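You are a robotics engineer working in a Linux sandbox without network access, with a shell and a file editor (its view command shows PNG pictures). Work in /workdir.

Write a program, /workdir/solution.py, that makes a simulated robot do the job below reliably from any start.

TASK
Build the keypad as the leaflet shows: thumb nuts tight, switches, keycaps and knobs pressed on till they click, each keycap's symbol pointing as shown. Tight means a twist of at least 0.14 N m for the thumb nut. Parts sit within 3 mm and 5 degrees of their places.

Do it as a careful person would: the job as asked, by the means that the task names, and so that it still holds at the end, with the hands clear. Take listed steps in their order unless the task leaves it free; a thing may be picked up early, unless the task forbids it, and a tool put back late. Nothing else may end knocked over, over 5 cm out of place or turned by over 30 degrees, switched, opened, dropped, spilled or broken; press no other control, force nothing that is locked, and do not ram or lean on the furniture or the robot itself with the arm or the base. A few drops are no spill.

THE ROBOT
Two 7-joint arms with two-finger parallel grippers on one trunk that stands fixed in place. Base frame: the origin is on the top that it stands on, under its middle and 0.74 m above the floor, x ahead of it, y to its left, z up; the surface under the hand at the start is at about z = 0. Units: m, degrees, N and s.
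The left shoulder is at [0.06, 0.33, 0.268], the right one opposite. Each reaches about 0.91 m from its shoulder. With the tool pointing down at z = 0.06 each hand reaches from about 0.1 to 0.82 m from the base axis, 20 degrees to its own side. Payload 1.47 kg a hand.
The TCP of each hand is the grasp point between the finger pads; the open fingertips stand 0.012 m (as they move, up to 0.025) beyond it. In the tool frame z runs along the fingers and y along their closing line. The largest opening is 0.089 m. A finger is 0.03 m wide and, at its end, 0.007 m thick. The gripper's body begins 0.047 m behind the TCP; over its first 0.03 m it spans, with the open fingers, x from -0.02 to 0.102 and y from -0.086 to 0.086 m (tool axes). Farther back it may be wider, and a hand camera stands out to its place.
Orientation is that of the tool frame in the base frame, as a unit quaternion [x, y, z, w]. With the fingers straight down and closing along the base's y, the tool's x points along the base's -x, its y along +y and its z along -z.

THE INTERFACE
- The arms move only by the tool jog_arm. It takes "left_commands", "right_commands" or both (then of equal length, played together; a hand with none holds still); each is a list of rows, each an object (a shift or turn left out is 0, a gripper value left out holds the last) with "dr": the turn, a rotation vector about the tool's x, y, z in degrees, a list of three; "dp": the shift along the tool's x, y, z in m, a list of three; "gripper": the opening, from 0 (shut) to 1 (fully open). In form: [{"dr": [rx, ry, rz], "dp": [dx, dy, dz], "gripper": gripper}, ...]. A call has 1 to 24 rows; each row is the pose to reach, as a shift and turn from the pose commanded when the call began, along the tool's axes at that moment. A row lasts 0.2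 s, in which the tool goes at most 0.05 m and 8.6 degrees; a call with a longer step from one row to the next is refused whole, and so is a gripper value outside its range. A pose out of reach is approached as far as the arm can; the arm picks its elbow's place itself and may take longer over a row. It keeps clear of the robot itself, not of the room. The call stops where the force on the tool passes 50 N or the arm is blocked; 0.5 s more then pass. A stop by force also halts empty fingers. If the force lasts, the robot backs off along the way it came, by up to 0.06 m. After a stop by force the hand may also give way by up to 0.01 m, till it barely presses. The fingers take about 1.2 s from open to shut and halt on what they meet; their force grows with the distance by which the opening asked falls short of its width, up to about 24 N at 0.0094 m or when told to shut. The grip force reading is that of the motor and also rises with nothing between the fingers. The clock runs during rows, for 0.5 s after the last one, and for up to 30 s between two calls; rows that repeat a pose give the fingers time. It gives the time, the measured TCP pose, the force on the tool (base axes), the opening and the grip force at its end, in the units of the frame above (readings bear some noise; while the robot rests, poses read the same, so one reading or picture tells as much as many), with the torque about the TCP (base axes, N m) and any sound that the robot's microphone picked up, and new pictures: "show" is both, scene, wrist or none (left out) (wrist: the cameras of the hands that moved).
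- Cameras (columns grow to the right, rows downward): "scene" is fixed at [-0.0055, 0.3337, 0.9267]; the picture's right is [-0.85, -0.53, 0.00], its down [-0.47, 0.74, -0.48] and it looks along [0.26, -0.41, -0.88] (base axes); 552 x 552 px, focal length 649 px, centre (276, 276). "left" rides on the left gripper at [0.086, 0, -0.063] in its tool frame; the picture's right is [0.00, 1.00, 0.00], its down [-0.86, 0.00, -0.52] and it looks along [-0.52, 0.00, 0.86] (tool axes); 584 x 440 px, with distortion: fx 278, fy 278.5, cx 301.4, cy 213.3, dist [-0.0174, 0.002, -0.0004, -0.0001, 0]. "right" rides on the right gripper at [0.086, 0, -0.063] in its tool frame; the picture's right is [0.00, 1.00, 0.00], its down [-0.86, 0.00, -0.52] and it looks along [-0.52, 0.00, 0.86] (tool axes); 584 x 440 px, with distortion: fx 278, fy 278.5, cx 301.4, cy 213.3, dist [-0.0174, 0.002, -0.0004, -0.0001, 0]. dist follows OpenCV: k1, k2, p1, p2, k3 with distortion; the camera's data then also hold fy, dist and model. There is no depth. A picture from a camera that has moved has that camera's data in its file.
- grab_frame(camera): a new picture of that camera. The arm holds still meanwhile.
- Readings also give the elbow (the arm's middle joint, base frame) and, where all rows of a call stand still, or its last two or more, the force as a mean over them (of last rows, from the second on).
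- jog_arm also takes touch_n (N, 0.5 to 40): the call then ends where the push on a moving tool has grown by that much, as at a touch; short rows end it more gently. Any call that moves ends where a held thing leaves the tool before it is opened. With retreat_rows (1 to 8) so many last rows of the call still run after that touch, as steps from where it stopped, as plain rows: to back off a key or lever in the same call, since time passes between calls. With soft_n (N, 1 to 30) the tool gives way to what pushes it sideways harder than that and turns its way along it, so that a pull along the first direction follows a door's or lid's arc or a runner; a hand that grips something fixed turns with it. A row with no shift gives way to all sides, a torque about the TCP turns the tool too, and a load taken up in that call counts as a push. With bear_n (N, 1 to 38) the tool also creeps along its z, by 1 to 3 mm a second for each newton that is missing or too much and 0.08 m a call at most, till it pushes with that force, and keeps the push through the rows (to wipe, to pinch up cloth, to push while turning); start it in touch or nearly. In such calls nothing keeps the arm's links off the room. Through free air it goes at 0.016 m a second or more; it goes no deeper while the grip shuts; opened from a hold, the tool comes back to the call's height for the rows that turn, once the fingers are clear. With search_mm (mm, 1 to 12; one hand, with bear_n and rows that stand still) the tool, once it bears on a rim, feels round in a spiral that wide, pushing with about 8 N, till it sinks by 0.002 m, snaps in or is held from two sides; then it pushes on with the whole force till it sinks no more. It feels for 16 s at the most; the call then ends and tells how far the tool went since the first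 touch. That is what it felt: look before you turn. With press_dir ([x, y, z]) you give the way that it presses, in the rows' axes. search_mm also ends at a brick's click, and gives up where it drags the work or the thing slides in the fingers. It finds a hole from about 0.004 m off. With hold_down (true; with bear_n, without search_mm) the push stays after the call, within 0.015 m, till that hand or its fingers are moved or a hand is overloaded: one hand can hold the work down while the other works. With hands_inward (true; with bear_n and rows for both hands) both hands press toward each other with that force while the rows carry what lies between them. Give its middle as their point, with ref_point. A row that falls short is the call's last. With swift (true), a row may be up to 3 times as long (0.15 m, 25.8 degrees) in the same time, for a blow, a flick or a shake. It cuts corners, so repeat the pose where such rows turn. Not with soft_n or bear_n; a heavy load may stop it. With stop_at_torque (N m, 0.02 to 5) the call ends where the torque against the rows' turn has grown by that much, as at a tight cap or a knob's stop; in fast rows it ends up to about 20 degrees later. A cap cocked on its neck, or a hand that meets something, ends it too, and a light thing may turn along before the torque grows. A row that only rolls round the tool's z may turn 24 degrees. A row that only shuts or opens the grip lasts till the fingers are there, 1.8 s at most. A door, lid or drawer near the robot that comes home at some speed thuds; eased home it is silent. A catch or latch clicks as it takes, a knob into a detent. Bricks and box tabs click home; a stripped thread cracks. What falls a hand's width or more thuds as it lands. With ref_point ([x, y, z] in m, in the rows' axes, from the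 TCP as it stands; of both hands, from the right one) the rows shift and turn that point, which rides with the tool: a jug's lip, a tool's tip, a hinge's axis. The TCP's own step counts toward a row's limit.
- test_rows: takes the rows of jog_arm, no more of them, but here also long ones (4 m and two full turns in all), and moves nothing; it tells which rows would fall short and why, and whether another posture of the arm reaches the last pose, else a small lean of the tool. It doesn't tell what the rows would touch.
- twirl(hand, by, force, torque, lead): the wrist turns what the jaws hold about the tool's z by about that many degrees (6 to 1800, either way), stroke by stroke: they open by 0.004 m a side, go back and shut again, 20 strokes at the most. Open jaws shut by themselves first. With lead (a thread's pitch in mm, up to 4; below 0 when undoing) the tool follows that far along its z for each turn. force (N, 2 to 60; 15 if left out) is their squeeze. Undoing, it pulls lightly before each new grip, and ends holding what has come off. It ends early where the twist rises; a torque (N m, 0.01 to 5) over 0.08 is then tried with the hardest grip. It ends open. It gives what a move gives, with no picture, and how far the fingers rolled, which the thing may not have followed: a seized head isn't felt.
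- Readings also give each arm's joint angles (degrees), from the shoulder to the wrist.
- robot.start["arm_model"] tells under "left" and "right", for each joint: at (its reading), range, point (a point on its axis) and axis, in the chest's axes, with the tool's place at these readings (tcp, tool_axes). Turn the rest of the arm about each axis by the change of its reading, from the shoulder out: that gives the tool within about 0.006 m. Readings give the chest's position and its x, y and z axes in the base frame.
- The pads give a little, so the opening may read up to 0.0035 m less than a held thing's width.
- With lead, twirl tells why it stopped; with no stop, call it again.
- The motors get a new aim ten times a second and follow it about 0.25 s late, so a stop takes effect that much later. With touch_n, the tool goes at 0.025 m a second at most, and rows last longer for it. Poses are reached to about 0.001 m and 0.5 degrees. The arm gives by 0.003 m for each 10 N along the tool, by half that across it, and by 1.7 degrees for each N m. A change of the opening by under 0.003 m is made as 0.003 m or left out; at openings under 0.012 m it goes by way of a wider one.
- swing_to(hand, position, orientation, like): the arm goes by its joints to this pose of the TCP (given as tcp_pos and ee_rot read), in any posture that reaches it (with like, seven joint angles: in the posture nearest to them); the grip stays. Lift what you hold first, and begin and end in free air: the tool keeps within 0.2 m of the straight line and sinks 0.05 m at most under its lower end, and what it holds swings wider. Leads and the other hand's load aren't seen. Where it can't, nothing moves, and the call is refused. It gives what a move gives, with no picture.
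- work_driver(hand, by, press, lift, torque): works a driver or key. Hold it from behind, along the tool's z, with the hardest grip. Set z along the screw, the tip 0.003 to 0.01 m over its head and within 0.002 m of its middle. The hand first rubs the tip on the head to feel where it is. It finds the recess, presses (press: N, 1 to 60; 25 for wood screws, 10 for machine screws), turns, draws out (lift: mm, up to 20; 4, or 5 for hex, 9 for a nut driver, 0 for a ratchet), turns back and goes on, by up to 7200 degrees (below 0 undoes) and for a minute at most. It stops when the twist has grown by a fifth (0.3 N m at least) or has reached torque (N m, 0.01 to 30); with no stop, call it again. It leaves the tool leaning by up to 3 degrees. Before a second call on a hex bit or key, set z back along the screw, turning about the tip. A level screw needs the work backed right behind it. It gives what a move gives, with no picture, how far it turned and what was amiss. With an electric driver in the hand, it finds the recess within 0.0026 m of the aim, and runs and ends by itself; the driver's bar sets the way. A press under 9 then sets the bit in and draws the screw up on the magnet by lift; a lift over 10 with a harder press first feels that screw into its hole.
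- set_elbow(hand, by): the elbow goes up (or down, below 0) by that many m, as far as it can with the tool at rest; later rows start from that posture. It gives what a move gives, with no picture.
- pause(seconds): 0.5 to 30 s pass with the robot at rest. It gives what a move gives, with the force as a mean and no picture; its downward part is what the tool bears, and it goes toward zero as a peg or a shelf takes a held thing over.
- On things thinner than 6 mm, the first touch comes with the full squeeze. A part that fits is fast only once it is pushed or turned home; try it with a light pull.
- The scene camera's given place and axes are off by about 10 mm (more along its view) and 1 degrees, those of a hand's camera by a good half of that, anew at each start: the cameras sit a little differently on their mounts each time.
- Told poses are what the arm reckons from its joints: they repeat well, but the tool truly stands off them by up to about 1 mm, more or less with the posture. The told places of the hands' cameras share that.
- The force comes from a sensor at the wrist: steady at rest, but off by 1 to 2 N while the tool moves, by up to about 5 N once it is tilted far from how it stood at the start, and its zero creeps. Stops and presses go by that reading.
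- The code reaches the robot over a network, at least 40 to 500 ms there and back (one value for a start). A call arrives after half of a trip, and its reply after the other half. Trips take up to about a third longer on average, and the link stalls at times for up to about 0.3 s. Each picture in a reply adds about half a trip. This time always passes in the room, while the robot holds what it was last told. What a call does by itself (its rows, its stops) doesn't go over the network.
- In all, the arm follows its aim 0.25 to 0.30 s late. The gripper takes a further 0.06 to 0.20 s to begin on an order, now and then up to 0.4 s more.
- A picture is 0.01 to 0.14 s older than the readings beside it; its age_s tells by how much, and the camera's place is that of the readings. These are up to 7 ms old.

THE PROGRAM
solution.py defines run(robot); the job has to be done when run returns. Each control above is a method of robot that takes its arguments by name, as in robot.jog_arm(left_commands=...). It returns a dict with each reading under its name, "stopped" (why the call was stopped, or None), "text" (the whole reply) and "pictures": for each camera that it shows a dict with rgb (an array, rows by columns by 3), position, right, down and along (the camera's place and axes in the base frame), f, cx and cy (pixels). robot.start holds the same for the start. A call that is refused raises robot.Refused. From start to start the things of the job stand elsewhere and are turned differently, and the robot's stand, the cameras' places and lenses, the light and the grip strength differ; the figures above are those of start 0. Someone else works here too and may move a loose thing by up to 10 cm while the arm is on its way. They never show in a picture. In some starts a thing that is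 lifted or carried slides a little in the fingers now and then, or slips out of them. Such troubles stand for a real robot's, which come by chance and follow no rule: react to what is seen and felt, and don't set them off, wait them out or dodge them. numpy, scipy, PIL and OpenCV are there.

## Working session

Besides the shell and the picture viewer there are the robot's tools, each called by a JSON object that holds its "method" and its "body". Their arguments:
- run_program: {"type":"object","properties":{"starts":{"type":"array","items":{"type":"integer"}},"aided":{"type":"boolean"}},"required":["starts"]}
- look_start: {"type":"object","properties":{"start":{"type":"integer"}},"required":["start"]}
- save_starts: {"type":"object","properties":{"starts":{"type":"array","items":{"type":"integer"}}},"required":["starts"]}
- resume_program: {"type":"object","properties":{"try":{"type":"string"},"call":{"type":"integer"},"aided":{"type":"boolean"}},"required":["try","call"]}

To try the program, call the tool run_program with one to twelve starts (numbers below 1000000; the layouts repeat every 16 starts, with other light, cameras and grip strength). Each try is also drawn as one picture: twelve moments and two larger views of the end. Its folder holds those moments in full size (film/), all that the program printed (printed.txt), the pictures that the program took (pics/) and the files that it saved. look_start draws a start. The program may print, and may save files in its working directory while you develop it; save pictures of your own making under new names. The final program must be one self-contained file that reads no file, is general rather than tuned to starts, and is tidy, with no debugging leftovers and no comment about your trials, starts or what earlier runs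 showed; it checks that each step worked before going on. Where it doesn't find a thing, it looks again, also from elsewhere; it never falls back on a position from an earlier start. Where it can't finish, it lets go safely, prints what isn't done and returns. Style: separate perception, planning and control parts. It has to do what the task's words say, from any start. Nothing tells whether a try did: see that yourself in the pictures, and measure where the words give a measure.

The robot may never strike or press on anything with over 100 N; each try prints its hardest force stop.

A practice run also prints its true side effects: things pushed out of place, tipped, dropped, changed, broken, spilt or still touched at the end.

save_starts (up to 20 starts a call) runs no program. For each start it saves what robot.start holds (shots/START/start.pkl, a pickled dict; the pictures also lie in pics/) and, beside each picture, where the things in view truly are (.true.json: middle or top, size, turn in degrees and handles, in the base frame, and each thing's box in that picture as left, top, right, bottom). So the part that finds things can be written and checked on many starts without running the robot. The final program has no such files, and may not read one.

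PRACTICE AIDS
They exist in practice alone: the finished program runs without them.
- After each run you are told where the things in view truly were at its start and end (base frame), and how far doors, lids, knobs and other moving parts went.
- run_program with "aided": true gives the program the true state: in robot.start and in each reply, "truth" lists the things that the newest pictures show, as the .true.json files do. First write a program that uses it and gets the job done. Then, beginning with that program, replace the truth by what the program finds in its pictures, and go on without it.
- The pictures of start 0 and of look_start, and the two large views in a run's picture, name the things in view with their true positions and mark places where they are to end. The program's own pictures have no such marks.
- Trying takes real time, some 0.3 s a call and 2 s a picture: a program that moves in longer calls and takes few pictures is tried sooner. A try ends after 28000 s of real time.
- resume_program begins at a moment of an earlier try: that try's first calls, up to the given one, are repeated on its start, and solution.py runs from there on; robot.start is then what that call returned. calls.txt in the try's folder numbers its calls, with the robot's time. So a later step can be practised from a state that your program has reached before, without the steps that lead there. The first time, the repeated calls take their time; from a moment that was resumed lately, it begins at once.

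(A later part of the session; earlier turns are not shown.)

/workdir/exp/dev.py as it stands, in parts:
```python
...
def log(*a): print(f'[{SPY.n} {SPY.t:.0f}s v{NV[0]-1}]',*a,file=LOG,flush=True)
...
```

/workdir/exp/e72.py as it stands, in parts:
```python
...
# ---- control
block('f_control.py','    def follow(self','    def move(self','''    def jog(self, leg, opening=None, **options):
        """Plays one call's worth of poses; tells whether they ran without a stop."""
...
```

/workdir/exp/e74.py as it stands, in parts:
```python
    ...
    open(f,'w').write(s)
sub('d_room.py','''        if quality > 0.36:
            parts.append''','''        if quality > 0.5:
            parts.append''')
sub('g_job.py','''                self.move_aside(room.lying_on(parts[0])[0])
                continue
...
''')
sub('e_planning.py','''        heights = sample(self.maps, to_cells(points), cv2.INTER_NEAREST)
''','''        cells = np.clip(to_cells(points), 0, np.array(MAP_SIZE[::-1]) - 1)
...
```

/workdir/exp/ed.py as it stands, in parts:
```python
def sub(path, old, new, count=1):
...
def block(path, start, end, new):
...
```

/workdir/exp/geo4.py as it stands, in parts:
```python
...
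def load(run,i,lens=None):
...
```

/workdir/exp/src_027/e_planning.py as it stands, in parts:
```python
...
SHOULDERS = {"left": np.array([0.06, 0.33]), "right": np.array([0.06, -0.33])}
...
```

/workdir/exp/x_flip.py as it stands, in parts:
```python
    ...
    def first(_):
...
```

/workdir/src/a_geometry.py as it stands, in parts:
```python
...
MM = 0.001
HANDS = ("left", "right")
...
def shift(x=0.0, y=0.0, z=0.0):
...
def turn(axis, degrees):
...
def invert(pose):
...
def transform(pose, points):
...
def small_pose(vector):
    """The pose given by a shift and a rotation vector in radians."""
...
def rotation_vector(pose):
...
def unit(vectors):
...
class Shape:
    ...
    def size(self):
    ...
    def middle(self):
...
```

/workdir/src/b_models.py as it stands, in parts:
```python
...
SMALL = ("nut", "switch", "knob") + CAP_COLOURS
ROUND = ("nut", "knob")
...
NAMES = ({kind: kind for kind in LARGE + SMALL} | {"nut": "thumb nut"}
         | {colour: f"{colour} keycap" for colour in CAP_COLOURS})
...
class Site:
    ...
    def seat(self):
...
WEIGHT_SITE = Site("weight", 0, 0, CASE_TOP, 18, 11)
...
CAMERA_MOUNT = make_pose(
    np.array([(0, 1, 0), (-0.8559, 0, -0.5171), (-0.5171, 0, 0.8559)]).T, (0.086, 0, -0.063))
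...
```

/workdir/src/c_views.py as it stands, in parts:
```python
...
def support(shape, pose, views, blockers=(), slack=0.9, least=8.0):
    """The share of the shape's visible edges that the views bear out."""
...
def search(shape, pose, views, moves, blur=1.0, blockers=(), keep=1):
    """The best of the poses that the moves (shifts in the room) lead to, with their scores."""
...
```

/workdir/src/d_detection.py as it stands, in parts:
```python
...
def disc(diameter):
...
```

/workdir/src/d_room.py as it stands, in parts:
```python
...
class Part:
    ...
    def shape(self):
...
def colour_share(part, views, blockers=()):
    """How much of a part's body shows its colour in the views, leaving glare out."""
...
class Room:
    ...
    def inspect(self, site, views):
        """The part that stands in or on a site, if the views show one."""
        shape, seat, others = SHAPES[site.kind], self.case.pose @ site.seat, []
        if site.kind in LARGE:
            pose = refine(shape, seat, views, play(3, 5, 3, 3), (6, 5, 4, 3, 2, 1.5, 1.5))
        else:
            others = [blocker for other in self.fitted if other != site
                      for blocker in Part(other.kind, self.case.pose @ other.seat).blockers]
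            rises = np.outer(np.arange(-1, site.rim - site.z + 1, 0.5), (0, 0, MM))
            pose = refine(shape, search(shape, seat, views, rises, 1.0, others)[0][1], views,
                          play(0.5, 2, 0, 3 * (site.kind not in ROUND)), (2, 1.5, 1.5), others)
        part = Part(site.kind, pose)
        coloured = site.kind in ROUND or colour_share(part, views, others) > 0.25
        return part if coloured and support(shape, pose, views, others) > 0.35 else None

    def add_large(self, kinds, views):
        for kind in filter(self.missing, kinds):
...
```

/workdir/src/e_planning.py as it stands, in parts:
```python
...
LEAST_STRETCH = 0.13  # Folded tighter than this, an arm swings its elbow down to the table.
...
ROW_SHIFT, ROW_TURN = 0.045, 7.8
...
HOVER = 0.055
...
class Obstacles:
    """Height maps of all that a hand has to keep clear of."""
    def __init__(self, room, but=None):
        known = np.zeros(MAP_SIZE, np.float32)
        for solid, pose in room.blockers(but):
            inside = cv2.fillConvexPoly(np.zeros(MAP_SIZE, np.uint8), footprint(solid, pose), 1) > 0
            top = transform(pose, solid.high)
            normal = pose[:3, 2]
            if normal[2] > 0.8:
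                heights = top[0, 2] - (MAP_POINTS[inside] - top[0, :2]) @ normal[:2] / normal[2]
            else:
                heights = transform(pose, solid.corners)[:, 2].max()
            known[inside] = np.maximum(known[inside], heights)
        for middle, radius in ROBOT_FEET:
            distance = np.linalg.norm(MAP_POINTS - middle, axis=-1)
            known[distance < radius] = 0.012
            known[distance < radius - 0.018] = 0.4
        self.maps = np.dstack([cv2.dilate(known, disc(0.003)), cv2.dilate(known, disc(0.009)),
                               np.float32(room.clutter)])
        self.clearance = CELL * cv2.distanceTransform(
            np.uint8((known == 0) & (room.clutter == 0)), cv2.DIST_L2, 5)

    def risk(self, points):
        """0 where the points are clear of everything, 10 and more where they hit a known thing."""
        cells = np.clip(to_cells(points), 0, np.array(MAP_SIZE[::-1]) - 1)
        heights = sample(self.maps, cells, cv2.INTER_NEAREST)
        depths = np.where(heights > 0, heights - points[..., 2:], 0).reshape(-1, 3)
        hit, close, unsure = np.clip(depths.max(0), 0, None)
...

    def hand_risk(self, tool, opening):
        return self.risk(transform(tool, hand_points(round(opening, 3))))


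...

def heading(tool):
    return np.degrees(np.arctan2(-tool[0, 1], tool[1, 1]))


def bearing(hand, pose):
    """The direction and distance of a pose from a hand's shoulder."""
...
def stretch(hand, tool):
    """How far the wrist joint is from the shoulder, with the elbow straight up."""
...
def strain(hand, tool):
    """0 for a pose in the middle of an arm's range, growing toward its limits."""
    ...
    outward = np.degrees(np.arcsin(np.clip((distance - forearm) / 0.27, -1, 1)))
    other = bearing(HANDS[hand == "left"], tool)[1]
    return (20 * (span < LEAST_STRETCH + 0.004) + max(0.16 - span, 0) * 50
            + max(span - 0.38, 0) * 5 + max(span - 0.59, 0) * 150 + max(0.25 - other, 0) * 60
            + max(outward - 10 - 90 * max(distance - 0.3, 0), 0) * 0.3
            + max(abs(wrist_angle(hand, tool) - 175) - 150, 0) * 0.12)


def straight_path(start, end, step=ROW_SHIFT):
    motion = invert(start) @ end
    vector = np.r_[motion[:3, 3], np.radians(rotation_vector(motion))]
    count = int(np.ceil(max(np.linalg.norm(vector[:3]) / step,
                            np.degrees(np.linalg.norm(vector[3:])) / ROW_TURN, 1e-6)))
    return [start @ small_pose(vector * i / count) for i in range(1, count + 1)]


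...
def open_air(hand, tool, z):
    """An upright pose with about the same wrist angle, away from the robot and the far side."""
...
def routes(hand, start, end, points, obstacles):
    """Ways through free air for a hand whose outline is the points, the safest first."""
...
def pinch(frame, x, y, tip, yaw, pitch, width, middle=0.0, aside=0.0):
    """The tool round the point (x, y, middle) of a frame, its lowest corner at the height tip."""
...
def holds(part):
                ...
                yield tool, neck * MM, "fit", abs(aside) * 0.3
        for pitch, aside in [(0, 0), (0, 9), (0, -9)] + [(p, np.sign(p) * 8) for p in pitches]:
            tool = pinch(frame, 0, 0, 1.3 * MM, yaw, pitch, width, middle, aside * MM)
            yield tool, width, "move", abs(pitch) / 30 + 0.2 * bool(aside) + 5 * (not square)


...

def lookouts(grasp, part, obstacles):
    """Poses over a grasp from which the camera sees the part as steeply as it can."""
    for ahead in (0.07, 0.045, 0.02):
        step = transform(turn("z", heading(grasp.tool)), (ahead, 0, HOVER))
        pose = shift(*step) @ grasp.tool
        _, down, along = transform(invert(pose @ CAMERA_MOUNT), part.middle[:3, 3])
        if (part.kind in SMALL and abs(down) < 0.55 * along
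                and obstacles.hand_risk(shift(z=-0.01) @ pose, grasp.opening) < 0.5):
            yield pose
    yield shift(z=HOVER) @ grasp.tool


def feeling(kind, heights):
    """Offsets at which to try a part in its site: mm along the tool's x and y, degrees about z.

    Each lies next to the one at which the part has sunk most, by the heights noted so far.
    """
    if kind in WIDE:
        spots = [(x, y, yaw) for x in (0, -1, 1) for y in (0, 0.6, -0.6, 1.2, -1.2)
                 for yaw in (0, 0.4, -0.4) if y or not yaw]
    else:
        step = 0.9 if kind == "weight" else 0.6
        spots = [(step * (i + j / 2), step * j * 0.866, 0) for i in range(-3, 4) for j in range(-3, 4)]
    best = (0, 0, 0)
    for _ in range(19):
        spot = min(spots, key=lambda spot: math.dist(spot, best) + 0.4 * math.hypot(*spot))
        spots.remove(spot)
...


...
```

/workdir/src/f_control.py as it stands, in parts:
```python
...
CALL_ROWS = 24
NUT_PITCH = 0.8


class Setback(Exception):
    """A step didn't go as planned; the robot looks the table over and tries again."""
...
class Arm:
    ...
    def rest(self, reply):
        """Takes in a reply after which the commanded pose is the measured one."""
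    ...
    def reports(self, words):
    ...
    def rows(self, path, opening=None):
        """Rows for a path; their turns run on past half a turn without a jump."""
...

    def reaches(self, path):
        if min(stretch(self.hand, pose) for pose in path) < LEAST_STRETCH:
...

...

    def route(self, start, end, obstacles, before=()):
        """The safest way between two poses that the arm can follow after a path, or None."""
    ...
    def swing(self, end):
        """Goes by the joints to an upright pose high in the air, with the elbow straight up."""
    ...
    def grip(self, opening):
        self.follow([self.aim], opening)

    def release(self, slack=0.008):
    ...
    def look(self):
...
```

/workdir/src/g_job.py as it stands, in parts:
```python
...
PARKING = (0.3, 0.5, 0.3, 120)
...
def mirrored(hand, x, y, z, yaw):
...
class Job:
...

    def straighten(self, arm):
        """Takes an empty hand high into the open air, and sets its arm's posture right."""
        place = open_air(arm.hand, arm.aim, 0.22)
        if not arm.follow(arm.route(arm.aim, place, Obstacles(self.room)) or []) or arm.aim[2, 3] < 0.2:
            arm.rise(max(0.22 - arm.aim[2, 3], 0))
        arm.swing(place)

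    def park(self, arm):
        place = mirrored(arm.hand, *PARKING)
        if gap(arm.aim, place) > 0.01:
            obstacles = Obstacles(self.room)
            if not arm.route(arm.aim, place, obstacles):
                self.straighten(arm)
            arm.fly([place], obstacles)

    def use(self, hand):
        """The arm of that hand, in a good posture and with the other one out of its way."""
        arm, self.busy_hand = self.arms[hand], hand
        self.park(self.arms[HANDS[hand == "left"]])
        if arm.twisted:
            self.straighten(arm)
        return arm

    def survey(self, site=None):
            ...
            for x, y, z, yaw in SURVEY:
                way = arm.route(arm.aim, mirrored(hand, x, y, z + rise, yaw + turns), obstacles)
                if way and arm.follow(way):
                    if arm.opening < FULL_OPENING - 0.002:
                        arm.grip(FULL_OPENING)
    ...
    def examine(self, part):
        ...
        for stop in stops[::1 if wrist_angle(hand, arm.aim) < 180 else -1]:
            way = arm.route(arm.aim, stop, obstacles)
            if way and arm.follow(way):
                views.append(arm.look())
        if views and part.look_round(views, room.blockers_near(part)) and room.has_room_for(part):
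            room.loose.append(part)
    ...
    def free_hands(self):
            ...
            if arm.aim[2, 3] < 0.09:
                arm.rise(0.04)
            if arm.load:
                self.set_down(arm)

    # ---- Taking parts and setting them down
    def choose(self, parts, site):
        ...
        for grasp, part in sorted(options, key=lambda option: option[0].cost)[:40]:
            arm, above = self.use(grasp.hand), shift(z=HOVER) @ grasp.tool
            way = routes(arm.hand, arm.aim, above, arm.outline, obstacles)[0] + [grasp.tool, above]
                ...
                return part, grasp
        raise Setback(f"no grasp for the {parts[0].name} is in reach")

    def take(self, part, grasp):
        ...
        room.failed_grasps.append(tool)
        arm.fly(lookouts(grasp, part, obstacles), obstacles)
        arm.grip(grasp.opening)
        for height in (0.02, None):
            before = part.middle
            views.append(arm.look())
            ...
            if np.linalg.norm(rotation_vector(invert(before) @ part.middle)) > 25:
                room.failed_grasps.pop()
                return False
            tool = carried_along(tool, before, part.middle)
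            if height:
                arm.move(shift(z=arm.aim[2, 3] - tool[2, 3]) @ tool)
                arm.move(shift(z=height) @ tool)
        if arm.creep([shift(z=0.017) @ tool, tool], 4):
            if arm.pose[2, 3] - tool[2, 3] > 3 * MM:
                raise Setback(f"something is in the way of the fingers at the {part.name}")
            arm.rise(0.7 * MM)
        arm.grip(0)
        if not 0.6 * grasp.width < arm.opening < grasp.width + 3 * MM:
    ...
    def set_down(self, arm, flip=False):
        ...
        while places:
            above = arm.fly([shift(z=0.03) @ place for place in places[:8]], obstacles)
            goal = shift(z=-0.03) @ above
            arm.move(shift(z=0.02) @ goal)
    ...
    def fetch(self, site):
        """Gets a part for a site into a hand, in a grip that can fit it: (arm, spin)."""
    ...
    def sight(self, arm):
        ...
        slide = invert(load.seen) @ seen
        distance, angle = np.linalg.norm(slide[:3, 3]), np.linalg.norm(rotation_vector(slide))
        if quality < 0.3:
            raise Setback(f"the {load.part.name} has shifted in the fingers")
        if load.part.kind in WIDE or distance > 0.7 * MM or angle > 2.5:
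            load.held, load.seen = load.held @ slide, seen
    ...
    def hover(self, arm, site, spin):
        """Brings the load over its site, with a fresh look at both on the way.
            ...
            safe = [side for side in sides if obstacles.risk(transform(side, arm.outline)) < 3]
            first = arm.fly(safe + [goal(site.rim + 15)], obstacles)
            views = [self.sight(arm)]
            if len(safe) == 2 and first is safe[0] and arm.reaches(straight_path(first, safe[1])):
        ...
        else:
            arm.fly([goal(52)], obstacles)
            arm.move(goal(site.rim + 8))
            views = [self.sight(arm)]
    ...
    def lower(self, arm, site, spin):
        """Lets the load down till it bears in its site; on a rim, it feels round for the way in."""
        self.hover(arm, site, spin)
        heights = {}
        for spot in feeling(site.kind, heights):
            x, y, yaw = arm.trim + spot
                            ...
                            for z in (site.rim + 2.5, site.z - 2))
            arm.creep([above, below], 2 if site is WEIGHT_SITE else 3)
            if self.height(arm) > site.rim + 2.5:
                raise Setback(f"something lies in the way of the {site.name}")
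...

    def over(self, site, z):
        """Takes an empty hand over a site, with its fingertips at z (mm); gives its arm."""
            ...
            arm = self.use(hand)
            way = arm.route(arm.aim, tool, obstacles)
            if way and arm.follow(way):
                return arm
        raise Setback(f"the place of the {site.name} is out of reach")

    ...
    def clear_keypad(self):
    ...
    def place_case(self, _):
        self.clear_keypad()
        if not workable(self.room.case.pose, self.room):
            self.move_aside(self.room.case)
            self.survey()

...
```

```bash
cd /workdir && cat > exp/feel.py <<'E'
import re,sys,glob,collections,numpy as np
# feel.py runs-glob : heights of the feeling tries for each fitted part
D=collections.defaultdict(list)
for f in sorted(glob.glob('/workdir/runs/%s/log.txt'%sys.argv[1])):
    kind=None; seq=None
    for l in open(f):
        m=re.search(r"STEP \d+ \w+ \('(\w+)'",l)
        if m: kind=m.group(1); kind='cap' if kind in('red','green','yellow','white','blue','purple') else kind
        if 'inhand' in l and ' air ' in l:
            if seq is None or seq[1]: seq=[f.split('/')[-2],[],[]]; D[kind].append(seq)
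        m=re.search(r"'touch_n': ([23])\}.* part \[(.*?)\]",l)
        if m and seq is not None and not seq[2]: seq[1].append(float(m.group(2).split()[2]))
        if seq and seq[1] and ('PRESSED' in l or 'SETBACK' in l or 'twirl' in l or 'STEP' in l): seq[2].append(l.split(']',1)[1].strip()[:40])
for k,v in D.items():
    n=[len(s[1]) for s in v if s[1]]; print(k,len(n),'tries',sorted(collections.Counter(n).items()))
    if len(sys.argv)>2 and re.match(sys.argv[2],k or ''):
        for s in v:
            if s[1]: print('   ',s[0],' '.join('%.1f'%h for h in s[1]),s[2][:2])
E
python3 exp/feel.py '033_*' 'switch|knob'
```

```text
weight 10 tries [(1, 5), (2, 1), (4, 1), (7, 1), (19, 2)]
board 8 tries [(1, 7), (3, 1)]
plate 8 tries [(1, 8)]
nut 16 tries [(1, 13), (2, 2), (3, 1)]
switch 46 tries [(1, 25), (2, 8), (3, 6), (5, 2), (6, 1), (8, 1), (10, 1), (11, 1), (19, 1)]
    033_start0 23.1 ['PRESSED 22 True', "STEP 9 click_on ('switch', -24, 18) call"]
    033_start0 22.6 ['PRESSED 22 True', "STEP 10 click_on ('switch', 4, 18) call "]
    033_start0 24.8 23.2 ['PRESSED 22 True', "STEP 11 click_on ('switch', -52, -18) ca"]
    033_start0 22.7 ['PRESSED 22 True', "STEP 12 click_on ('switch', -24, -18) ca"]
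    033_start0 23.0 ['PRESSED 22 True', "STEP 13 click_on ('switch', 4, -18) call"]
    033_start0 24.8 24.2 ['PRESSED 22 True', "STEP 14 click_on ('red', -52, 18) call 5"]
    033_start11 22.8 ['PRESSED 22 True', "STEP 9 click_on ('switch', -24, 18) call"]
    033_start11 23.2 ['PRESSED 22 True', "STEP 10 click_on ('switch', 4, 18) call "]
    033_start11 25.7 25.9 23.4 ['PRESSED 22 True', "STEP 11 click_on ('switch', -52, -18) ca"]
    033_start11 22.8 ['PRESSED 22 True', "STEP 12 click_on ('switch', -24, -18) ca"]
    033_start11 25.1 23.1 ['PRESSED 22 True', "STEP 13 click_on ('switch', 4, -18) call"]
    033_start11 23.0 ['PRESSED 22 True', "STEP 14 click_on ('red', -52, 18) call 5"]
    033_start14 26.1 26.9 26.1 25.0 23.4 ['PRESSED 22 True', "STEP 9 click_on ('switch', -24, 18) call"]
    033_start14 23.4 ['PRESSED 22 True', "STEP 10 click_on ('switch', 4, 18) call "]
    033_start14 24.1 ['PRESSED 22 True', "STEP 11 click_on ('switch', -52, -18) ca"]
    033_start14 24.1 ['PRESSED 22 True', "STEP 12 click_on ('switch', -24, -18) ca"]
    033_start14 25.2 24.0 ['PRESSED 22 True', "STEP 13 click_on ('switch', 4, -18) call"]
    033_start14 22.4 ['PRESSED 22 True', "STEP 14 click_on ('red', -52, 18) call 4"]
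    033_start15 25.2 22.7 ['PRESSED 22 True', "STEP 9 click_on ('switch', -24, 18) call"]
    033_start15 22.6 ['PRESSED 22 True', "STEP 10 click_on ('switch', 4, 18) call "]
    033_start15 22.9 ['PRESSED 22 True', "STEP 11 click_on ('switch', -52, -18) ca"]
    033_start15 24.5 26.2 22.8 ['PRESSED 22 True', "STEP 12 click_on ('switch', -24, -18) ca"]
    033_start15 24.2 ['PRESSED 22 True', "STEP 13 click_on ('switch', 4, -18) call"]
    033_start15 24.7 24.7 23.0 ['PRESSED 22 True', "STEP 14 click_on ('red', -52, 18) call 5"]
    033_start4 23.3 ['PRESSED 22 True', "STEP 9 click_on ('switch', -24, 18) call"]
    033_start4 22.9 ['PRESSED 22 True', "STEP 10 click_on ('switch', 4, 18) call "]
    033_start4 24.4 24.9 24.9 24.6 24.8 22.8 ['PRESSED 22 True', "STEP 11 click_on ('switch', -52, -18) ca"]
    033_start4 24.9 22.9 ['PRESSED 22 True', "STEP 12 click_on ('switch', -24, -18) ca"]
    033_start4 22.5 ['PRESSED 22 True', "STEP 13 click_on ('switch', 4, -18) call"]
    033_start4 23.2 ['PRESSED 22 True', "STEP 14 click_on ('red', -52, 18) call 6"]
    033_start5 25.3 25.4 23.4 ['PRESSED 22 True', "STEP 9 click_on ('switch', -24, 18) call"]
    033_start5 22.6 ['PRESSED 22 True', "STEP 10 click_on ('switch', 4, 18) call "]
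    033_start5 25.5 26.0 23.4 ['PRESSED 22 True', "STEP 11 click_on ('switch', -52, -18) ca"]
    033_start5 24.9 23.0 ['PRESSED 22 True', "STEP 12 click_on ('switch', -24, -18) ca"]
    033_start6 25.6 25.4 26.9 25.2 26.1 25.3 25.8 25.6 26.2 25.4 23.4 ['PRESSED 22 True', "STEP 9 click_on ('switch', -24, 18) call"]
    033_start6 23.2 ['PRESSED 22 True', "STEP 10 click_on ('switch', 4, 18) call "]
    033_start6 25.4 26.6 25.4 26.4 23.3 ['PRESSED 22 True', "STEP 11 click_on ('switch', -52, -18) ca"]
    033_start6 23.1 ['PRESSED 22 True', "STEP 12 click_on ('switch', -24, -18) ca"]
    033_start6 25.1 23.1 ['PRESSED 22 True', "STEP 13 click_on ('switch', 4, -18) call"]
    033_start8 23.0 ['PRESSED 22 True', "STEP 9 click_on ('switch', -24, 18) call"]
    033_start8 25.8 26.5 25.3 26.2 25.1 24.8 24.9 22.8 ['PRESSED 22 True', "STEP 10 click_on ('switch', 4, 18) call "]
    033_start8 25.8 26.4 24.9 25.8 26.1 25.9 24.9 25.2 26.4 26.2 26.1 25.6 25.2 26.1 25.6 24.9 26.1 24.4 24.9 ["SETBACK the switch doesn't find its way ", 'PRESSED 34 False']
    033_start8 25.1 25.9 24.8 27.1 25.0 26.7 27.0 26.9 25.4 23.5 ['PRESSED 22 True', "STEP 11 click_on ('switch', -52, -18) ca"]
    033_start8 25.8 25.2 23.3 ['PRESSED 22 True', "STEP 12 click_on ('switch', -24, -18) ca"]
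    033_start8 23.5 ['PRESSED 22 True', "STEP 13 click_on ('switch', 4, -18) call"]
    033_start8 23.3 ['PRESSED 22 True', "STEP 14 click_on ('red', -52, 18) call 9"]
cap 21 tries [(1, 20), (2, 1)]
knob 6 tries [(1, 5), (3, 1)]
    033_start15 36.6 36.4 29.9 ['PRESSED 22 True', "STEP 21 click_on ('knob', 44, -16) call "]
    033_start15 30.0 ['PRESSED 22 True']
    033_start4 30.4 ['PRESSED 22 True', "STEP 21 click_on ('knob', 44, -16) call "]
    033_start4 29.6 ['PRESSED 22 True']
    033_start8 30.5 ['PRESSED 22 True', "STEP 21 click_on ('knob', 44, -16) call "]
    033_start8 30.3 ['PRESSED 22 True']
```

```bash
cd /workdir && F='s/stopped in row ([0-9]+) \((left|right) hand\): /r\1 /; s/\{.touch_n.: ([0-9.]+)\}/t\1/; s/jog_a //; s/ +/ /g; s/\[ /[/g; s/ \]/]/g; s/ \[\]$//; s/ J \[.*//; s/-?0\. /0 /g'; sed -n '19,40p;238,241p' runs/033_start6/log.txt | sed -E "$F" | cut -c1-200 | grep -v "short r\|short l"; echo; sed -n '90,100p;200,212p;250,262p' runs/033_start5/log.txt | sed -E "$F" | cut -c1-260 | grep -v "short r\|short l"
```

```text
[98 135s v22] l t3 z 44.0 F [-0.4, -0.5, 0.8] w 0.0 ['r8 touch']
[98 135s v22] top 19.3
[99 136s v22] STEP 2 lay_in ('board', 0, 0) call 99
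[100 136s v22] CHOOSE board [479.37 17.43 9.29 92.4] left fit cost 5.8 head 92 wrist 125 tilt 19 open 52 spin 0 span 0.501
[104 144s v23] closer board True sup 0.92 d [0.51 -0.55 0.08 0.74 -0.06 -0.22] z 9.2 col 0.87 true d[0.04 -1.06 1.24] yaw 92.0 tilt 20
[107 146s v24] closer board True sup 0.90 d [-0.18 0.07 0.05 0.06 0.03 0.08] z 9.3 col 0.85 true d[0.07 -0.89 1.17] yaw 92.0 tilt 20
[108 147s v24] l t4 z 60.1 F [0.0, -0.4, 0.1] w 52.4 ['r2 touch']
[108 147s v24] SETBACK something is in the way of the fingers at the board
[161 197s v40] track True sup 0.74 d [0.05 -0.04 0.11 0.03] z 0.3
[161 197s v40] inspect board none
[161 197s v40] SURVEY 2 cpu 26 views 16 mem 419 case [282.92 49.02 0.3 -90.77] missing {} odd [('board', array([479.58, 17.04, 8.72, -0.82, 18.86, 92.33])), ('plate', array([432.18, -33.77, 13.43, 0 ,
[162 197s v40] CHOOSE board [479.58 17.04 8.72 92.33] right move cost 6.9 head 2 wrist 319 tilt 19 open 20 spin 0 span 0.559
[167 233s v41] closer board True sup 0.74 d [-0.34 0.23 1.02 0.56 -0.15 -0.01] z 9.8 col 0.80 true d[0.27 0.19 0.66] yaw 92.0 tilt 20
[170 235s v42] closer board True sup 0.68 d [0.17 0.15 0.54 -0.21 -0.16 0.14] z 10.3 col 0.82 true d[0.27 0.04 0.09] yaw 92.0 tilt 20
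[171 237s v42] r t4 z 47.0 F [0.5, -0.2, -0.2] w 20.4
[173 239s v43] inhand board rest sup 0.75 d(tool) [0.02 -0.02 0.47] [0.08 0.58 0.25] true d[0.22 0.08 0.53] yaw 92.0 tilt 20
[179 252s v43] r t2 z 32.8 F [0.5, 0.1, 0.4] w 6.0 part [308.66 200.6 -0.36 -0.29 -0.07 30.89] ['r8 touch']
[181 254s v43] SET DOWN board [479.41 -262.3 0 0 0 -59.88] 
[182 254s v43] CHOOSE board [479.41 -262.3 0 -59.88] right fit cost 0.1 head -60 wrist 296 tilt 0 open 52 spin 0 span 0.367
[186 260s v44] closer board True sup 0.90 d [-0.16 0.4 -0.06 0 0 -0.17] z -0.1 col 1.00 true d[0.33 -0.04 0.96] yaw -60.0 tilt 0
[189 261s v45] closer board True sup 0.90 d [-0.03 0.11 -0.08 0 0 -0.01] z -0.1 col 1.00 true d[0.25 -0.13 1.04] yaw -60.0 tilt 0
[190 264s v45] r t4 z 32.2 F [0.6, -0.3, 0.1] w 52.0
[649 1090s v134] swing l {} z 219.4 F [0.5, 0.0, 0.3] w 29.6
[702 1143s v150] track True sup 0.69 d [-0.06 -0.03 -1.5 0.14] z -1.8
[702 1143s v150] inspect switch [-0.06 0.34 -5.26 0 0 0.29] sup 0.53 col 0.01 true d[-0.3 27.98 6.53] yaw 0.0 tilt 0
[702 1143s v150] SURVEY 5 cpu 18 views 16 mem 419 case [282.99 50.83 -1.76 -90.42] missing {} odd

[449 720s v107] inhand nut air sup 0.79 d(tool) [0 0 -0.14] [-0.01 -0.33 -0.] true d[0.55 -0.32 0.15] yaw -17.0 tilt 0
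[449 720s v107] track True sup 0.86 d [0.07 -0.12 0.66 0.02] z -0.5
[450 723s v107] l t3 z 61.3 F [-0.6, 1.6, -0.9] w 21.1 part [-83.76 0.29 33.18 0.11 0 0.09] ['r5 touch']
[451 724s v107] l t7 z 59.5 F [-0.1, 0.8, -0.7] w 21.1 part [-83.66 0.33 31.38 0 0 0.09] ['r3 touch']
[452 786s v107] twirl l {'by': 1000.0, 'torque': 0.2} z 57.5 F [0.0, -0.5, -0.5] w 32.6 ['fingers rolled: 1000.0', 'strokes: 7']
[457 792s v108] track False sup 0.17 d [0 0 0 -0.] z -0.5
[457 792s v108] SETBACK the keypad isn't where it was
[510 857s v124] track True sup 0.79 d [-1.07 2.27 0.55 -1.57] z 0.1
[510 857s v124] inspect nut [0.2 -0.15 2.67 0 0 0.] sup 0.62 col 0.93 true d[-0.28 -0.18 -0.26] yaw 62.0 tilt 0
[510 857s v124] SURVEY 6 cpu 18 views 16 mem 410 case [216.07 112.73 0.08 -1.09] missing {} odd
[517 886s v125] track True sup 0.81 d [-0.42 -0.09 -0.27 -0.04] z -0.2
[733 1461s v166] closer switch True sup 0.76 d [-1.68 -0.22 0.02 0 0 -0.49] z 0.0 col 0.76 true d[0.74 0.17 0.5] yaw 89.0 tilt 0
[736 1464s v167] closer switch True sup 0.67 d [0.03 -0.29 0 0 0 -0.26] z 0.0 col 0.70 true d[0.72 0.47 0.49] yaw 89.0 tilt 0
[737 1467s v167] l t4 z 31.1 F [-0.1, -0.8, -0.9] w 28.5
[739 1468s v168] inhand switch rest sup 0.59 d(tool) [-0.57 -0.12 -0.] [0 0 0.74] true d[1.24 0.4 0.49] yaw 89.0 tilt 1
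[742 1472s v168] l {} z 82.9 F [-0.4, -1.0, -1.3] w 0.0 part [2.63 9.5 51.73 -0.23 0.22 0.06] ['r6 the held thing left the tool']
[742 1472s v168] SETBACK the switch slipped out of the fingers
[795 1536s v184] track True sup 0.75 d [0.07 -0.01 0.52 0.11] z 0.5
[795 1536s v184] inspect switch none
[798 1560s v184] swing r {} z 219.9 F [-0.5, 0.1, 0.7] w 88.8
[807 1572s v187] ROUND switch True views [185, 186, 187] sup 0.55 col 0.82 from [230.78 73.46 7.51] to [230.93 73.93 7.63] tilt 0 true d[-0.93 0.07 0.37] yaw 81.0 tilt 0
[807 1572s v187] SURVEY 8 cpu 28 views 16 mem 410 case [216.06 114.48 0.5 -1.9] missing {} odd
[808 1572s v187] CHOOSE switch [337.31 -203.61 0.02 26.94] right fit cost 0.2 head -63 wrist 272 tilt 0 open 28 spin 90 span 0.229
[812 1586s v188] closer switch True sup 0.60 d [0.32 -1.19 -0.01 0 0 -1.47] z 0.0 col 0.89 true d[-0.14 0.52 0.5] yaw -65.0 tilt 0
[875 1659s v197] CHOOSE switch [230.93 73.93 0.13 80.47] left fit cost 12.8 head -100 wrist 317 tilt 0 open 28 spin 0 span 0.232
[879 1669s v198] closer switch True sup 0.68 d [-0.84 0.75 -0.13 0 0 0.58] z -0.0 col 0.86 true d[-0.05 0.77 0.5] yaw 81.0 tilt 0
[882 1672s v199] closer switch True sup 0.62 d [-0.06 0.09 0 0 0 0.27] z -0.0 col 0.82 true d[0.05 0.82 0.5] yaw 81.0 tilt 0
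[883 1674s v199] l t4 z 51.8 F [0.0, -1.0, -0.1] w 28.5 ['r2 touch']
[883 1674s v199] SETBACK something is in the way of the fingers at the switch
[937 1744s v215] track True sup 0.74 d [0.36 0.02 0.81 0.01] z 0.3
[937 1744s v215] inspect switch none
```

```bash
cd /workdir && sed -n 1,110p src/a_geometry.py; cat exp/ed.py; grep -n "CELL\b" src/d_detection.py | head -3; sed -n '/^class Site/,/^WEIGHT_SITE/p' src/b_models.py
```

```text
"""Builds the six-key shortcut keypad with a two-armed robot.

The file has five parts: geometry and part models, perception, planning,
control, and the job that ties them together. Lengths are in metres and angles
in degrees; part models are written in millimetres. Poses are 4 x 4 matrices.
"""

import functools
import itertools
import math
import operator
from dataclasses import dataclass, replace

import cv2
import numpy as np
from scipy.spatial.transform import Rotation

MM = 0.001
HANDS = ("left", "right")
by_score = operator.itemgetter(0)  # Sorts tuples that begin with a score or a cost.


# ==========================================================================
# Geometry
# ==========================================================================

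def make_pose(rotation=np.eye(3), position=(0, 0, 0)):
    pose = np.eye(4)
    pose[:3, :3], pose[:3, 3] = rotation, position
    return pose


def shift(x=0.0, y=0.0, z=0.0):
    return make_pose(position=(x, y, z))


def turn(axis, degrees):
    return make_pose(Rotation.from_euler(axis, degrees, degrees=True).as_matrix())


def flat_pose(x, y, z, yaw):
    return shift(x, y, z) @ turn("z", yaw)


def invert(pose):
    return make_pose(pose[:3, :3].T, -pose[:3, :3].T @ pose[:3, 3])


def transform(pose, points):
    return np.asarray(points) @ pose[:3, :3].T + pose[:3, 3]


def small_pose(vector):
    """The pose given by a shift and a rotation vector in radians."""
    return make_pose(Rotation.from_rotvec(vector[3:]).as_matrix(), vector[:3])


def rotation_vector(pose):
    return Rotation.from_matrix(pose[:3, :3]).as_rotvec(degrees=True)


def yaw_of(pose):
    return np.degrees(np.arctan2(pose[1, 0], pose[0, 0]))


def tilt_of(pose):
    return np.degrees(np.arccos(min(1.0, abs(pose[2, 2]))))


def wrap(angle, period=360.0):
    return (angle + period / 2) % period - period / 2


def gap(pose, other):
    """The horizontal distance between two poses."""
    return np.linalg.norm(pose[:2, 3] - other[:2, 3])


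def unit(vectors):
    return vectors / np.maximum(np.linalg.norm(vectors, axis=-1, keepdims=True), 1e-12)


def rectangle(half_x, half_y, x=0.0, y=0.0):
    return np.array([(1, -1), (1, 1), (-1, 1), (-1, -1)]) * (half_x, half_y) + (x, y)


def circle(radius, x=0.0, y=0.0, corners=24):
    angles = np.arange(corners) * 2 * np.pi / corners
    return radius * np.stack([np.cos(angles), np.sin(angles)], 1) + (x, y)


def cross(arm_x, half_y, half_x, arm_y):
    """The outline of two crossed bars, one along x and one along y."""
    half = [(arm_x, -half_y), (arm_x, half_y), (half_x, half_y), (half_x, arm_y),
            (-half_x, arm_y), (-half_x, half_y)]
    return np.concatenate([half, np.negative(half)])


def lift_ring(outline, z):
    return np.column_stack([outline, np.full(len(outline), z)]) * MM


class Solid:
    """A convex body between two outlines that run counter-clockwise."""

    def __init__(self, low, z_low, high, z_high):
        self.low, self.high = lift_ring(low, z_low), lift_ring(high, z_high)
        self.sides = unit(np.cross(np.roll(self.low, -1, 0) - self.low, self.high - self.low))
        self.normals = np.vstack([self.sides, (0, 0, -1), (0, 0, 1)])
        self.offsets = np.r_[np.sum(self.sides * self.low, 1), -z_low * MM, z_high * MM]
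def sub(path, old, new, count=1):
    p='/workdir/src/'+path if '/' not in path else '/workdir/'+path
    s=open(p).read()
    assert s.count(old)>=1, ('missing', path, old[:70])
    assert count==0 or s.count(old)==count, ('count', s.count(old), old[:70])
    open(p,'w').write(s.replace(old,new))
def block(path, start, end, new):
    p='/workdir/src/'+path if '/' not in path else '/workdir/'+path
    s=open(p).read(); assert s.count(start)==1,('start',s.count(start),start); i=s.index(start); j=s.index(end,i+len(start)) if end else len(s)
    open(p,'w').write(s[:i]+new+s[j:])
7:CELL = 0.0015
8:MAP_X, MAP_Y = np.arange(-0.12, 0.62, CELL), np.arange(-0.55, 0.55, CELL)
14:    return (points[..., :2] - MAP_POINTS[0, 0]) / CELL
class Site:
    """A part's place on the keypad. Its foot would meet a rim at the height rim; below the
    height entered it has found its way in, and at z it is home."""
    kind: str
    x: float
    y: float
    rim: float
    entered: float
    z: float

    @property
    def name(self):
        return NAMES[self.kind]

    @property
    def seat(self):
        return shift(self.x * MM, self.y * MM, self.z * MM)

    @property
    def release(self):
        """Where the fingers let go; they can't follow the weight to the floor of its pocket."""
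        return shift(z=(self.entered - self.z) * MM * (self.kind == "weight")) @ self.seat


WEIGHT_SITE = Site("weight", 0, 0, CASE_TOP, 18, 11)
```

```bash
cd /workdir && rm -rf exp/src_033 && cp -r src exp/src_033 && cat > exp/e80.py <<'E'
from ed import *
# ---- planning
block('e_planning.py','        self.maps = np.dstack([cv2.dilate(known, disc(0.003))','        self.clearance',
'''        self.maps = np.dstack([known, cv2.dilate(known, disc(0.003)), cv2.dilate(known, disc(0.009)),
                               np.float32(room.clutter)])
''')
block('e_planning.py','        depths = np.where(heights > 0','    def hand_risk',
'''        depths = np.where(heights > 0, heights - points[..., 2:], 0).reshape(-1, 4)
        hit, graze, close, unsure = np.clip(depths.max(0), 0, None)
        return (10 * (hit > 0) + 6 * (graze > 0) + 20 * np.mean(depths[:, 1] > 0) + 1.2 * (close > 0)
                + 4 * np.tanh(unsure / 0.012) + 20 * np.mean(depths[:, 3] > 0))

''')
sub('e_planning.py','''def heading(tool):''','''def backed_off(tool, distance=HOVER):
    return tool @ shift(z=-distance)


def heading(tool):''')
sub('e_planning.py','''    other = bearing(HANDS[hand == "left"], tool)[1]
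    return (20 * (span < LEAST_STRETCH + 0.004) + max(0.16 - span, 0) * 50
            + max(span - 0.38, 0) * 5 + max(span - 0.59, 0) * 150 + max(0.25 - other, 0) * 60
''','''    own_foot = min(bearing(hand, tool @ shift(y=side))[1] for side in (0.02, -0.02))
    other_foot = bearing(HANDS[hand == "left"], tool)[1]
    return (20 * (span < LEAST_STRETCH + 0.004) + max(0.16 - span, 0) * 50
            + max(span - 0.38, 0) * 5 + max(span - 0.59, 0) * 150
            + max(0.118 - own_foot, 0) * 250 + max(0.25 - other_foot, 0) * 60
            + max(0.16 - other_foot, 0) * 250
''')
sub('e_planning.py','''def straight_path(start, end, step=ROW_SHIFT):
    motion = invert(start) @ end
    vector = np.r_[motion[:3, 3], np.radians(rotation_vector(motion))]
    count = int(np.ceil(max(np.linalg.norm(vector[:3]) / step,
                            np.degrees(np.linalg.norm(vector[3:])) / ROW_TURN, 1e-6)))
''','''def straight_path(start, end, pace=1.0):
    motion = invert(start) @ end
    vector = np.r_[motion[:3, 3], np.radians(rotation_vector(motion))]
    count = int(np.ceil(max(np.linalg.norm(vector[:3]) / ROW_SHIFT,
                            np.degrees(np.linalg.norm(vector[3:])) / ROW_TURN, 1e-6) / pace))
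''')
sub('e_planning.py','''        for pitch, aside in [(0, 0), (0, 9), (0, -9)] + [(p, np.sign(p) * 8) for p in pitches]:
            tool = pinch(frame, 0, 0, 1.3 * MM, yaw, pitch, width, middle, aside * MM)
            yield tool, width, "move", abs(pitch) / 30 + 0.2 * bool(aside) + 5 * (not square)
''','''        for pitch, aside, short in (
                [(0, 0, 0)] + [(pitch, np.sign(pitch) * 8, 0) for pitch in pitches]
                + [(pitch, side * 8, side * short) for pitch, side in ((0, 1), (0, -1), (34, 1), (-48, -1))
                   for short in (1, 3.5, 6) if short < 6 or part.kind not in ROUND]):
            x, y = -short * MM * turn("z", yaw)[:2, 0]
            tool = pinch(frame, x, y, 1.3 * MM, yaw, pitch, width, middle, aside * MM)
            yield tool, width, "move", abs(pitch) / 30 + abs(short) / 5 + 5 * (not square)
''')
block('e_planning.py','def lookouts(','def feeling(','''def lookouts(grasp, part, obstacles):
    """Poses over a grasp from which the camera sees the part as steeply as it can."""
    above = backed_off(grasp.tool)
    for ahead in (0.07, 0.045, 0.02) if part.kind in SMALL else ():
        pose = shift(*ahead * turn("z", heading(above))[:3, 0]) @ above
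        _, down, along = transform(invert(pose @ CAMERA_MOUNT), part.middle[:3, 3])
        if (abs(down) < 0.55 * along and strain(grasp.hand, pose) < strain(grasp.hand, above) + 1.5
                and obstacles.hand_risk(shift(z=-0.01) @ pose, grasp.opening) < 0.5):
            yield pose
    yield above


def tucked_in(size):
    """Poses of a flat block, from its place on a pocket's rim, that bring it in corner first.

    The corner dips in well inside the walls and is run against them; then the block levels out.
    """
    corner = shift(*size[:2] / 2)
    for outward, z, roll, pitch in ((-2, 2, 7, 5), (-2, -1.8, 7, 5), (1.5, -1.8, 7, 5),
                                    (1.3, -2, 0, 5), (1.3, -2, 0, 0), (1.3, -6, 0, 0)):
        yield (corner @ shift(outward * MM, outward * MM, z * MM) @ turn("y", pitch)
               @ turn("x", -roll) @ invert(corner))


''')
sub('e_planning.py','''        step = 0.9 if kind == "weight" else 0.6
        spots = [(step * (i + j / 2), step * j * 0.866, 0) for i in range(-3, 4) for j in range(-3, 4)]
''','''        spots = [(0.6 * i + 0.3 * j, 0.52 * j, 0) for i in range(-3, 4) for j in range(-3, 4)]
''')
# ---- control
block('f_control.py','    def reaches(self, path):','    def route(','''    def reaches(self, *paths):
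        """Whether the arm can follow these paths, one after the other."""
        picks = [path[i] for path in paths for i in np.unique(
            np.linspace(len(path) - 1, 0, CALL_ROWS // len(paths)).round().astype(int))]
        if min(stretch(self.hand, pose) for pose in picks) < LEAST_STRETCH:
            return False
        try:
            return "every row is in reach" in self.robot.test_rows(**self.rows(picks))["text"]
        except self.robot.Refused:
            return False

    def jog(self, leg, opening=None, **options):
        """Plays one call's worth of poses; tells whether they ran to their end."""
        self.reply = self.robot.jog_arm(**self.rows(leg, opening), **options)
        done = not (self.reply["stopped"] or self.reports("out of reach"))
        if done:
            self.aim = leg[-1]
        elif self.reports("lies on the row's line"):
            line = unit((leg[-1] - [self.aim, *leg][-2])[:3, 3])
            nearest = min(leg, key=lambda pose: distance(pose, self.pose))
            self.aim = shift(*line * (line @ (self.pose - nearest)[:3, 3])) @ nearest
        else:
            self.rest(self.reply)
        if self.load and (self.reports("left the tool") or self.opening < 0.5 * self.load.width):
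            kind, self.load = self.load.part.kind, None
            raise Setback(f"the {NAMES[kind]} slipped out of the fingers")
        return done

    def arrive(self):
        """Lets a lagging arm catch up, and makes up for what it is off; tells whether it got there."""
        target = self.aim
        for _ in range(3):
            error = invert(self.aim) @ self.pose
            if np.linalg.norm(error[:3, 3]) < 2.5 * MM:
                self.aim_samples = min(self.aim_samples + 1, 8)
                error = np.r_[error[:3, 3], np.radians(rotation_vector(error))]
                self.aim = self.aim @ small_pose(error / self.aim_samples)
                return True
            self.jog([self.aim] * 4)
            self.rest(self.reply)
            if distance(self.aim, target) > 0.015 or not self.jog(straight_path(self.aim, target)):
                break
        return False

    def follow(self, path):
        """Runs along a path through free air; tells whether its end was reached."""
        return all(self.jog(leg) and self.arrive() for leg in legs(path))

    def move(self, target):
        if not self.follow(straight_path(self.aim, target)):
            raise Setback("the arm was stopped on a short move")

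    def rise(self, height=HOVER):
        self.follow(straight_path(self.aim, shift(z=height) @ self.aim))

    def back_off(self, length=HOVER):
        self.follow(straight_path(self.aim, backed_off(self.aim, length)))

    def creep(self, targets, force):
        """Goes slowly through poses; tells whether a touch of that force ended it."""
        stops = [self.aim, *targets]
        path = [pose for start, end in zip(stops, stops[1:])
                for pose in straight_path(start, end, CREEPING_PACE)]
        return not all(self.jog(leg, touch_n=force) for leg in legs(path))

''')
block('f_control.py','    def route(','    @property\n    def twisted','''    def route(self, end, obstacles):
        """The safest way to a pose that the arm can follow, or None."""
        ways = routes(self.hand, self.aim, end, self.outline, obstacles)[:4]
        return next(filter(self.reaches, ways), None)

    def fly(self, ends, obstacles):
        """Goes through free air to the first of the poses that is in reach; gives it, or None."""
        for end in ends:
            way = self.route(end, obstacles)
            if way and self.follow(way):
                return end
            if way and self.reply["stopped"]:
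                raise Setback("the arm was stopped on its way")
        return None

''')
sub('f_control.py','''        self.follow([self.aim], opening)
''','''        self.jog([self.aim], opening)
''')
sub('f_control.py','''NUT_PITCH = 0.8

''','''CREEPING_PACE = 0.07
NUT_PITCH = 0.8


def legs(path):
    return [path[first:first + CALL_ROWS] for first in range(0, len(path), CALL_ROWS)]

''')
sub('a_geometry.py','''def gap(pose, other):''','''def distance(pose, other):
    return np.linalg.norm(pose[:3, 3] - other[:3, 3])


def gap(pose, other):''')
# ---- room
sub('d_room.py','''        coloured = site.kind in ROUND or colour_share(part, views, others) > 0.25
        return part if coloured and support(shape, pose, views, others) > 0.35 else None
''','''        coloured = site.kind in ROUND or colour_share(part, views, others) > 0.25
        sunk = pose[2, 3] < seat[2, 3] - 2.5 * MM
        return part if coloured and not sunk and support(shape, pose, views, others) > 0.35 else None
''')
# ---- job
block('g_job.py','    def straighten(self, arm):','    def use(','''    def straighten(self, arm):
        """Takes a hand high into the open air, and sets its arm's posture right."""
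        place = open_air(arm.hand, arm.aim, 0.22)
        if arm.fly([place], Obstacles(self.room)) is None:
            arm.rise(max(0.22 - arm.aim[2, 3], 0))
        arm.swing(place)

    def fly(self, arm, ends, obstacles):
        """Takes a hand to the first of the poses that is in reach, if need be in a fresh posture."""
        end = arm.fly(ends, obstacles)
        if end is None:
            self.straighten(arm)
            end = arm.fly(ends, obstacles)
        if end is None:
            raise Setback("a place is out of the arm's reach")
        return end

    def park(self, arm):
        place = mirrored(arm.hand, *PARKING)
        if gap(arm.aim, place) > 0.01:
            self.fly(arm, [place], Obstacles(self.room))

''')
sub('g_job.py','''                way = arm.route(arm.aim, mirrored(hand, x, y, z + rise, yaw + turns), obstacles)
                if way and arm.follow(way):
''','''                if arm.fly([mirrored(hand, x, y, z + rise, yaw + turns)], obstacles) is not None:
''')
sub('g_job.py','''            way = arm.route(arm.aim, stop, obstacles)
            if way and arm.follow(way):
                views.append(arm.look())
''','''            if arm.fly([stop], obstacles) is not None:
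                views.append(arm.look())
''')
sub('g_job.py','''                arm.rise(0.04)
            if arm.load:
                self.set_down(arm)
''','''                arm.back_off(0.04)
            if arm.load:
                self.set_down(self.use(arm.hand))
''')
block('g_job.py','            arm, above = self.use(grasp.hand)','        raise Setback(f"no grasp','''            arm, above = self.use(grasp.hand), backed_off(grasp.tool)
            margin = shift(*2 * MM * unit(SHOULDERS[arm.hand] - above[:2, 3])) @ grasp.tool
            there, onward = routes(arm.hand, arm.aim, above, arm.outline, obstacles)[0], [above]
            if grasp.purpose == "fit":
                goal = self.goal(site, grasp.spin, invert(grasp.tool) @ part.pose, site.z)
                onward += routes(arm.hand, above, backed_off(goal), arm.outline, obstacles)[0] + [goal]
            if arm.reaches(there, [margin], onward):
                return part, grasp
''')
sub('g_job.py','''        arm.fly(lookouts(grasp, part, obstacles), obstacles)
        arm.grip(grasp.opening)
        for height in (0.02, None):
''','''        self.fly(arm, list(lookouts(grasp, part, obstacles)), obstacles)
        arm.grip(grasp.opening)
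        for next_stop in (0.02, None):
''')
sub('g_job.py','''            if height:
                arm.move(shift(z=arm.aim[2, 3] - tool[2, 3]) @ tool)
                arm.move(shift(z=height) @ tool)
        if arm.creep([shift(z=0.017) @ tool, tool], 4):
            if arm.pose[2, 3] - tool[2, 3] > 3 * MM:
                raise Setback(f"something is in the way of the fingers at the {part.name}")
            arm.rise(0.7 * MM)
''','''            if next_stop:
                arm.move(backed_off(tool))
                arm.move(backed_off(tool, next_stop))
        if arm.creep([backed_off(tool, 0.017), tool], 4):
            if distance(arm.pose, tool) > 3 * MM:
                raise Setback(f"something is in the way of the fingers at the {part.name}")
            arm.back_off(0.7 * MM)
''')
sub('g_job.py','''        room.failed_grasps.pop()
        arm.rise()
''','''        room.failed_grasps.pop()
        arm.back_off()
''')
sub('g_job.py','''            above = arm.fly([shift(z=0.03) @ place for place in places[:8]], obstacles)
''','''            above = self.fly(arm, [shift(z=0.03) @ place for place in places[:8]], obstacles)
''')
sub('g_job.py','''            first = arm.fly(safe + [goal(site.rim + 15)], obstacles)
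''','''            first = self.fly(arm, safe + [goal(site.rim + 15)], obstacles)
''')
sub('g_job.py','''            arm.fly([goal(52)], obstacles)
''','''            self.fly(arm, [goal(52)], obstacles)
''')
sub('g_job.py','''        distance, angle = np.linalg.norm(slide[:3, 3]), np.linalg.norm(rotation_vector(slide))
''','''        length, angle = np.linalg.norm(slide[:3, 3]), np.linalg.norm(rotation_vector(slide))
''')
sub('g_job.py','or distance > 0.7 * MM or','or length > 0.7 * MM or')
sub('g_job.py','''        self.hover(arm, site, spin)
        heights = {}
''','''        heights = {}
''')
sub('g_job.py','''            arm.creep([above, below], 2 if site is WEIGHT_SITE else 3)
''','''            arm.creep([above, below], 3)
''')
sub('g_job.py','''    def over(self, site, z):''','''    def tuck_in(self, arm, site, spin):
        """Sets the load into a pocket that has no bevel to guide it."""
        arm.creep([self.goal(site, spin, arm.load.held @ invert(pose), site.rim)
                   for pose in tucked_in(arm.load.part.shape.size)], 7)
        if self.height(arm) > site.entered - 0.5:
            raise Setback(f"the {site.name} doesn't find its way in")

    def bring(self, site):
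        """Fetches a part and lets it down into its site; gives the arm, which still holds it."""
        self.clear_keypad()
        arm, spin = self.fetch(site)
        self.hover(arm, site, spin)
        (self.tuck_in if site is WEIGHT_SITE else self.lower)(arm, site, spin)
        return arm

    def over(self, site, z):''')
sub('g_job.py','''            way = arm.route(arm.aim, tool, obstacles)
            if way and arm.follow(way):
                return arm
''','''            if arm.fly([tool], obstacles) is not None:
                return arm
''')
sub('g_job.py','''            self.clear_keypad()
            arm, spin = self.fetch(site)
            self.lower(arm, site, spin)
''','''            arm = self.bring(site)
''',3)
E
cd exp && python3 e80.py && cd .. && grep -n "distance" src/*.py | grep -v "def distance" | cut -c1-150
```

```text
src/a_geometry.py:79:    """The horizontal distance between two poses."""
src/d_detection.py:109:    angle, distance = np.arctan2(offsets[..., 1], offsets[..., 0]), np.linalg.norm(offsets, axis=-1)
src/d_detection.py:111:    near = np.exp(-0.5 * ((distance * np.cos(angle - normal) - radius) / MM) ** 2)
src/d_detection.py:329:    depth = cv2.distanceTransform(clutter, cv2.DIST_L2, 5) * CELL
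src/e_planning.py:42:            distance = np.linalg.norm(MAP_POINTS - middle, axis=-1)
src/e_planning.py:43:            known[distance < radius] = 0.012
src/e_planning.py:44:            known[distance < radius - 0.018] = 0.4
src/e_planning.py:47:        self.clearance = CELL * cv2.distanceTransform(
src/e_planning.py:69:def backed_off(tool, distance=HOVER):
src/e_planning.py:70:    return tool @ shift(z=-distance)
src/e_planning.py:78:    """The direction and distance of a pose from a hand's shoulder."""
src/e_planning.py:96:    distance, span = bearing(hand, tool)[1], stretch(hand, tool)
src/e_planning.py:98:    outward = np.degrees(np.arcsin(np.clip((distance - forearm) / 0.27, -1, 1)))
src/e_planning.py:105:            + max(outward - 10 - 90 * max(distance - 0.3, 0), 0) * 0.3
src/e_planning.py:123:    def pose_at(direction, distance, z, wrist, *lean):
src/e_planning.py:125:        x, y = SHOULDERS[hand] + distance * np.array([np.cos(angle), np.sin(angle)])
src/e_planning.py:345:    distances = np.linalg.norm(spots - SHOULDERS[hand], axis=1)
src/e_planning.py:346:    spots = spots[(distances > 0.24) & (distances < 0.58) & (spots[:, 0] > 0.17)
src/f_control.py:97:            nearest = min(leg, key=lambda pose: distance(pose, self.pose))
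src/f_control.py:118:            if distance(self.aim, target) > 0.015 or not self.jog(straight_path(self.aim, target)):
src/g_job.py:168:            if distance(arm.pose, tool) > 3 * MM:
```

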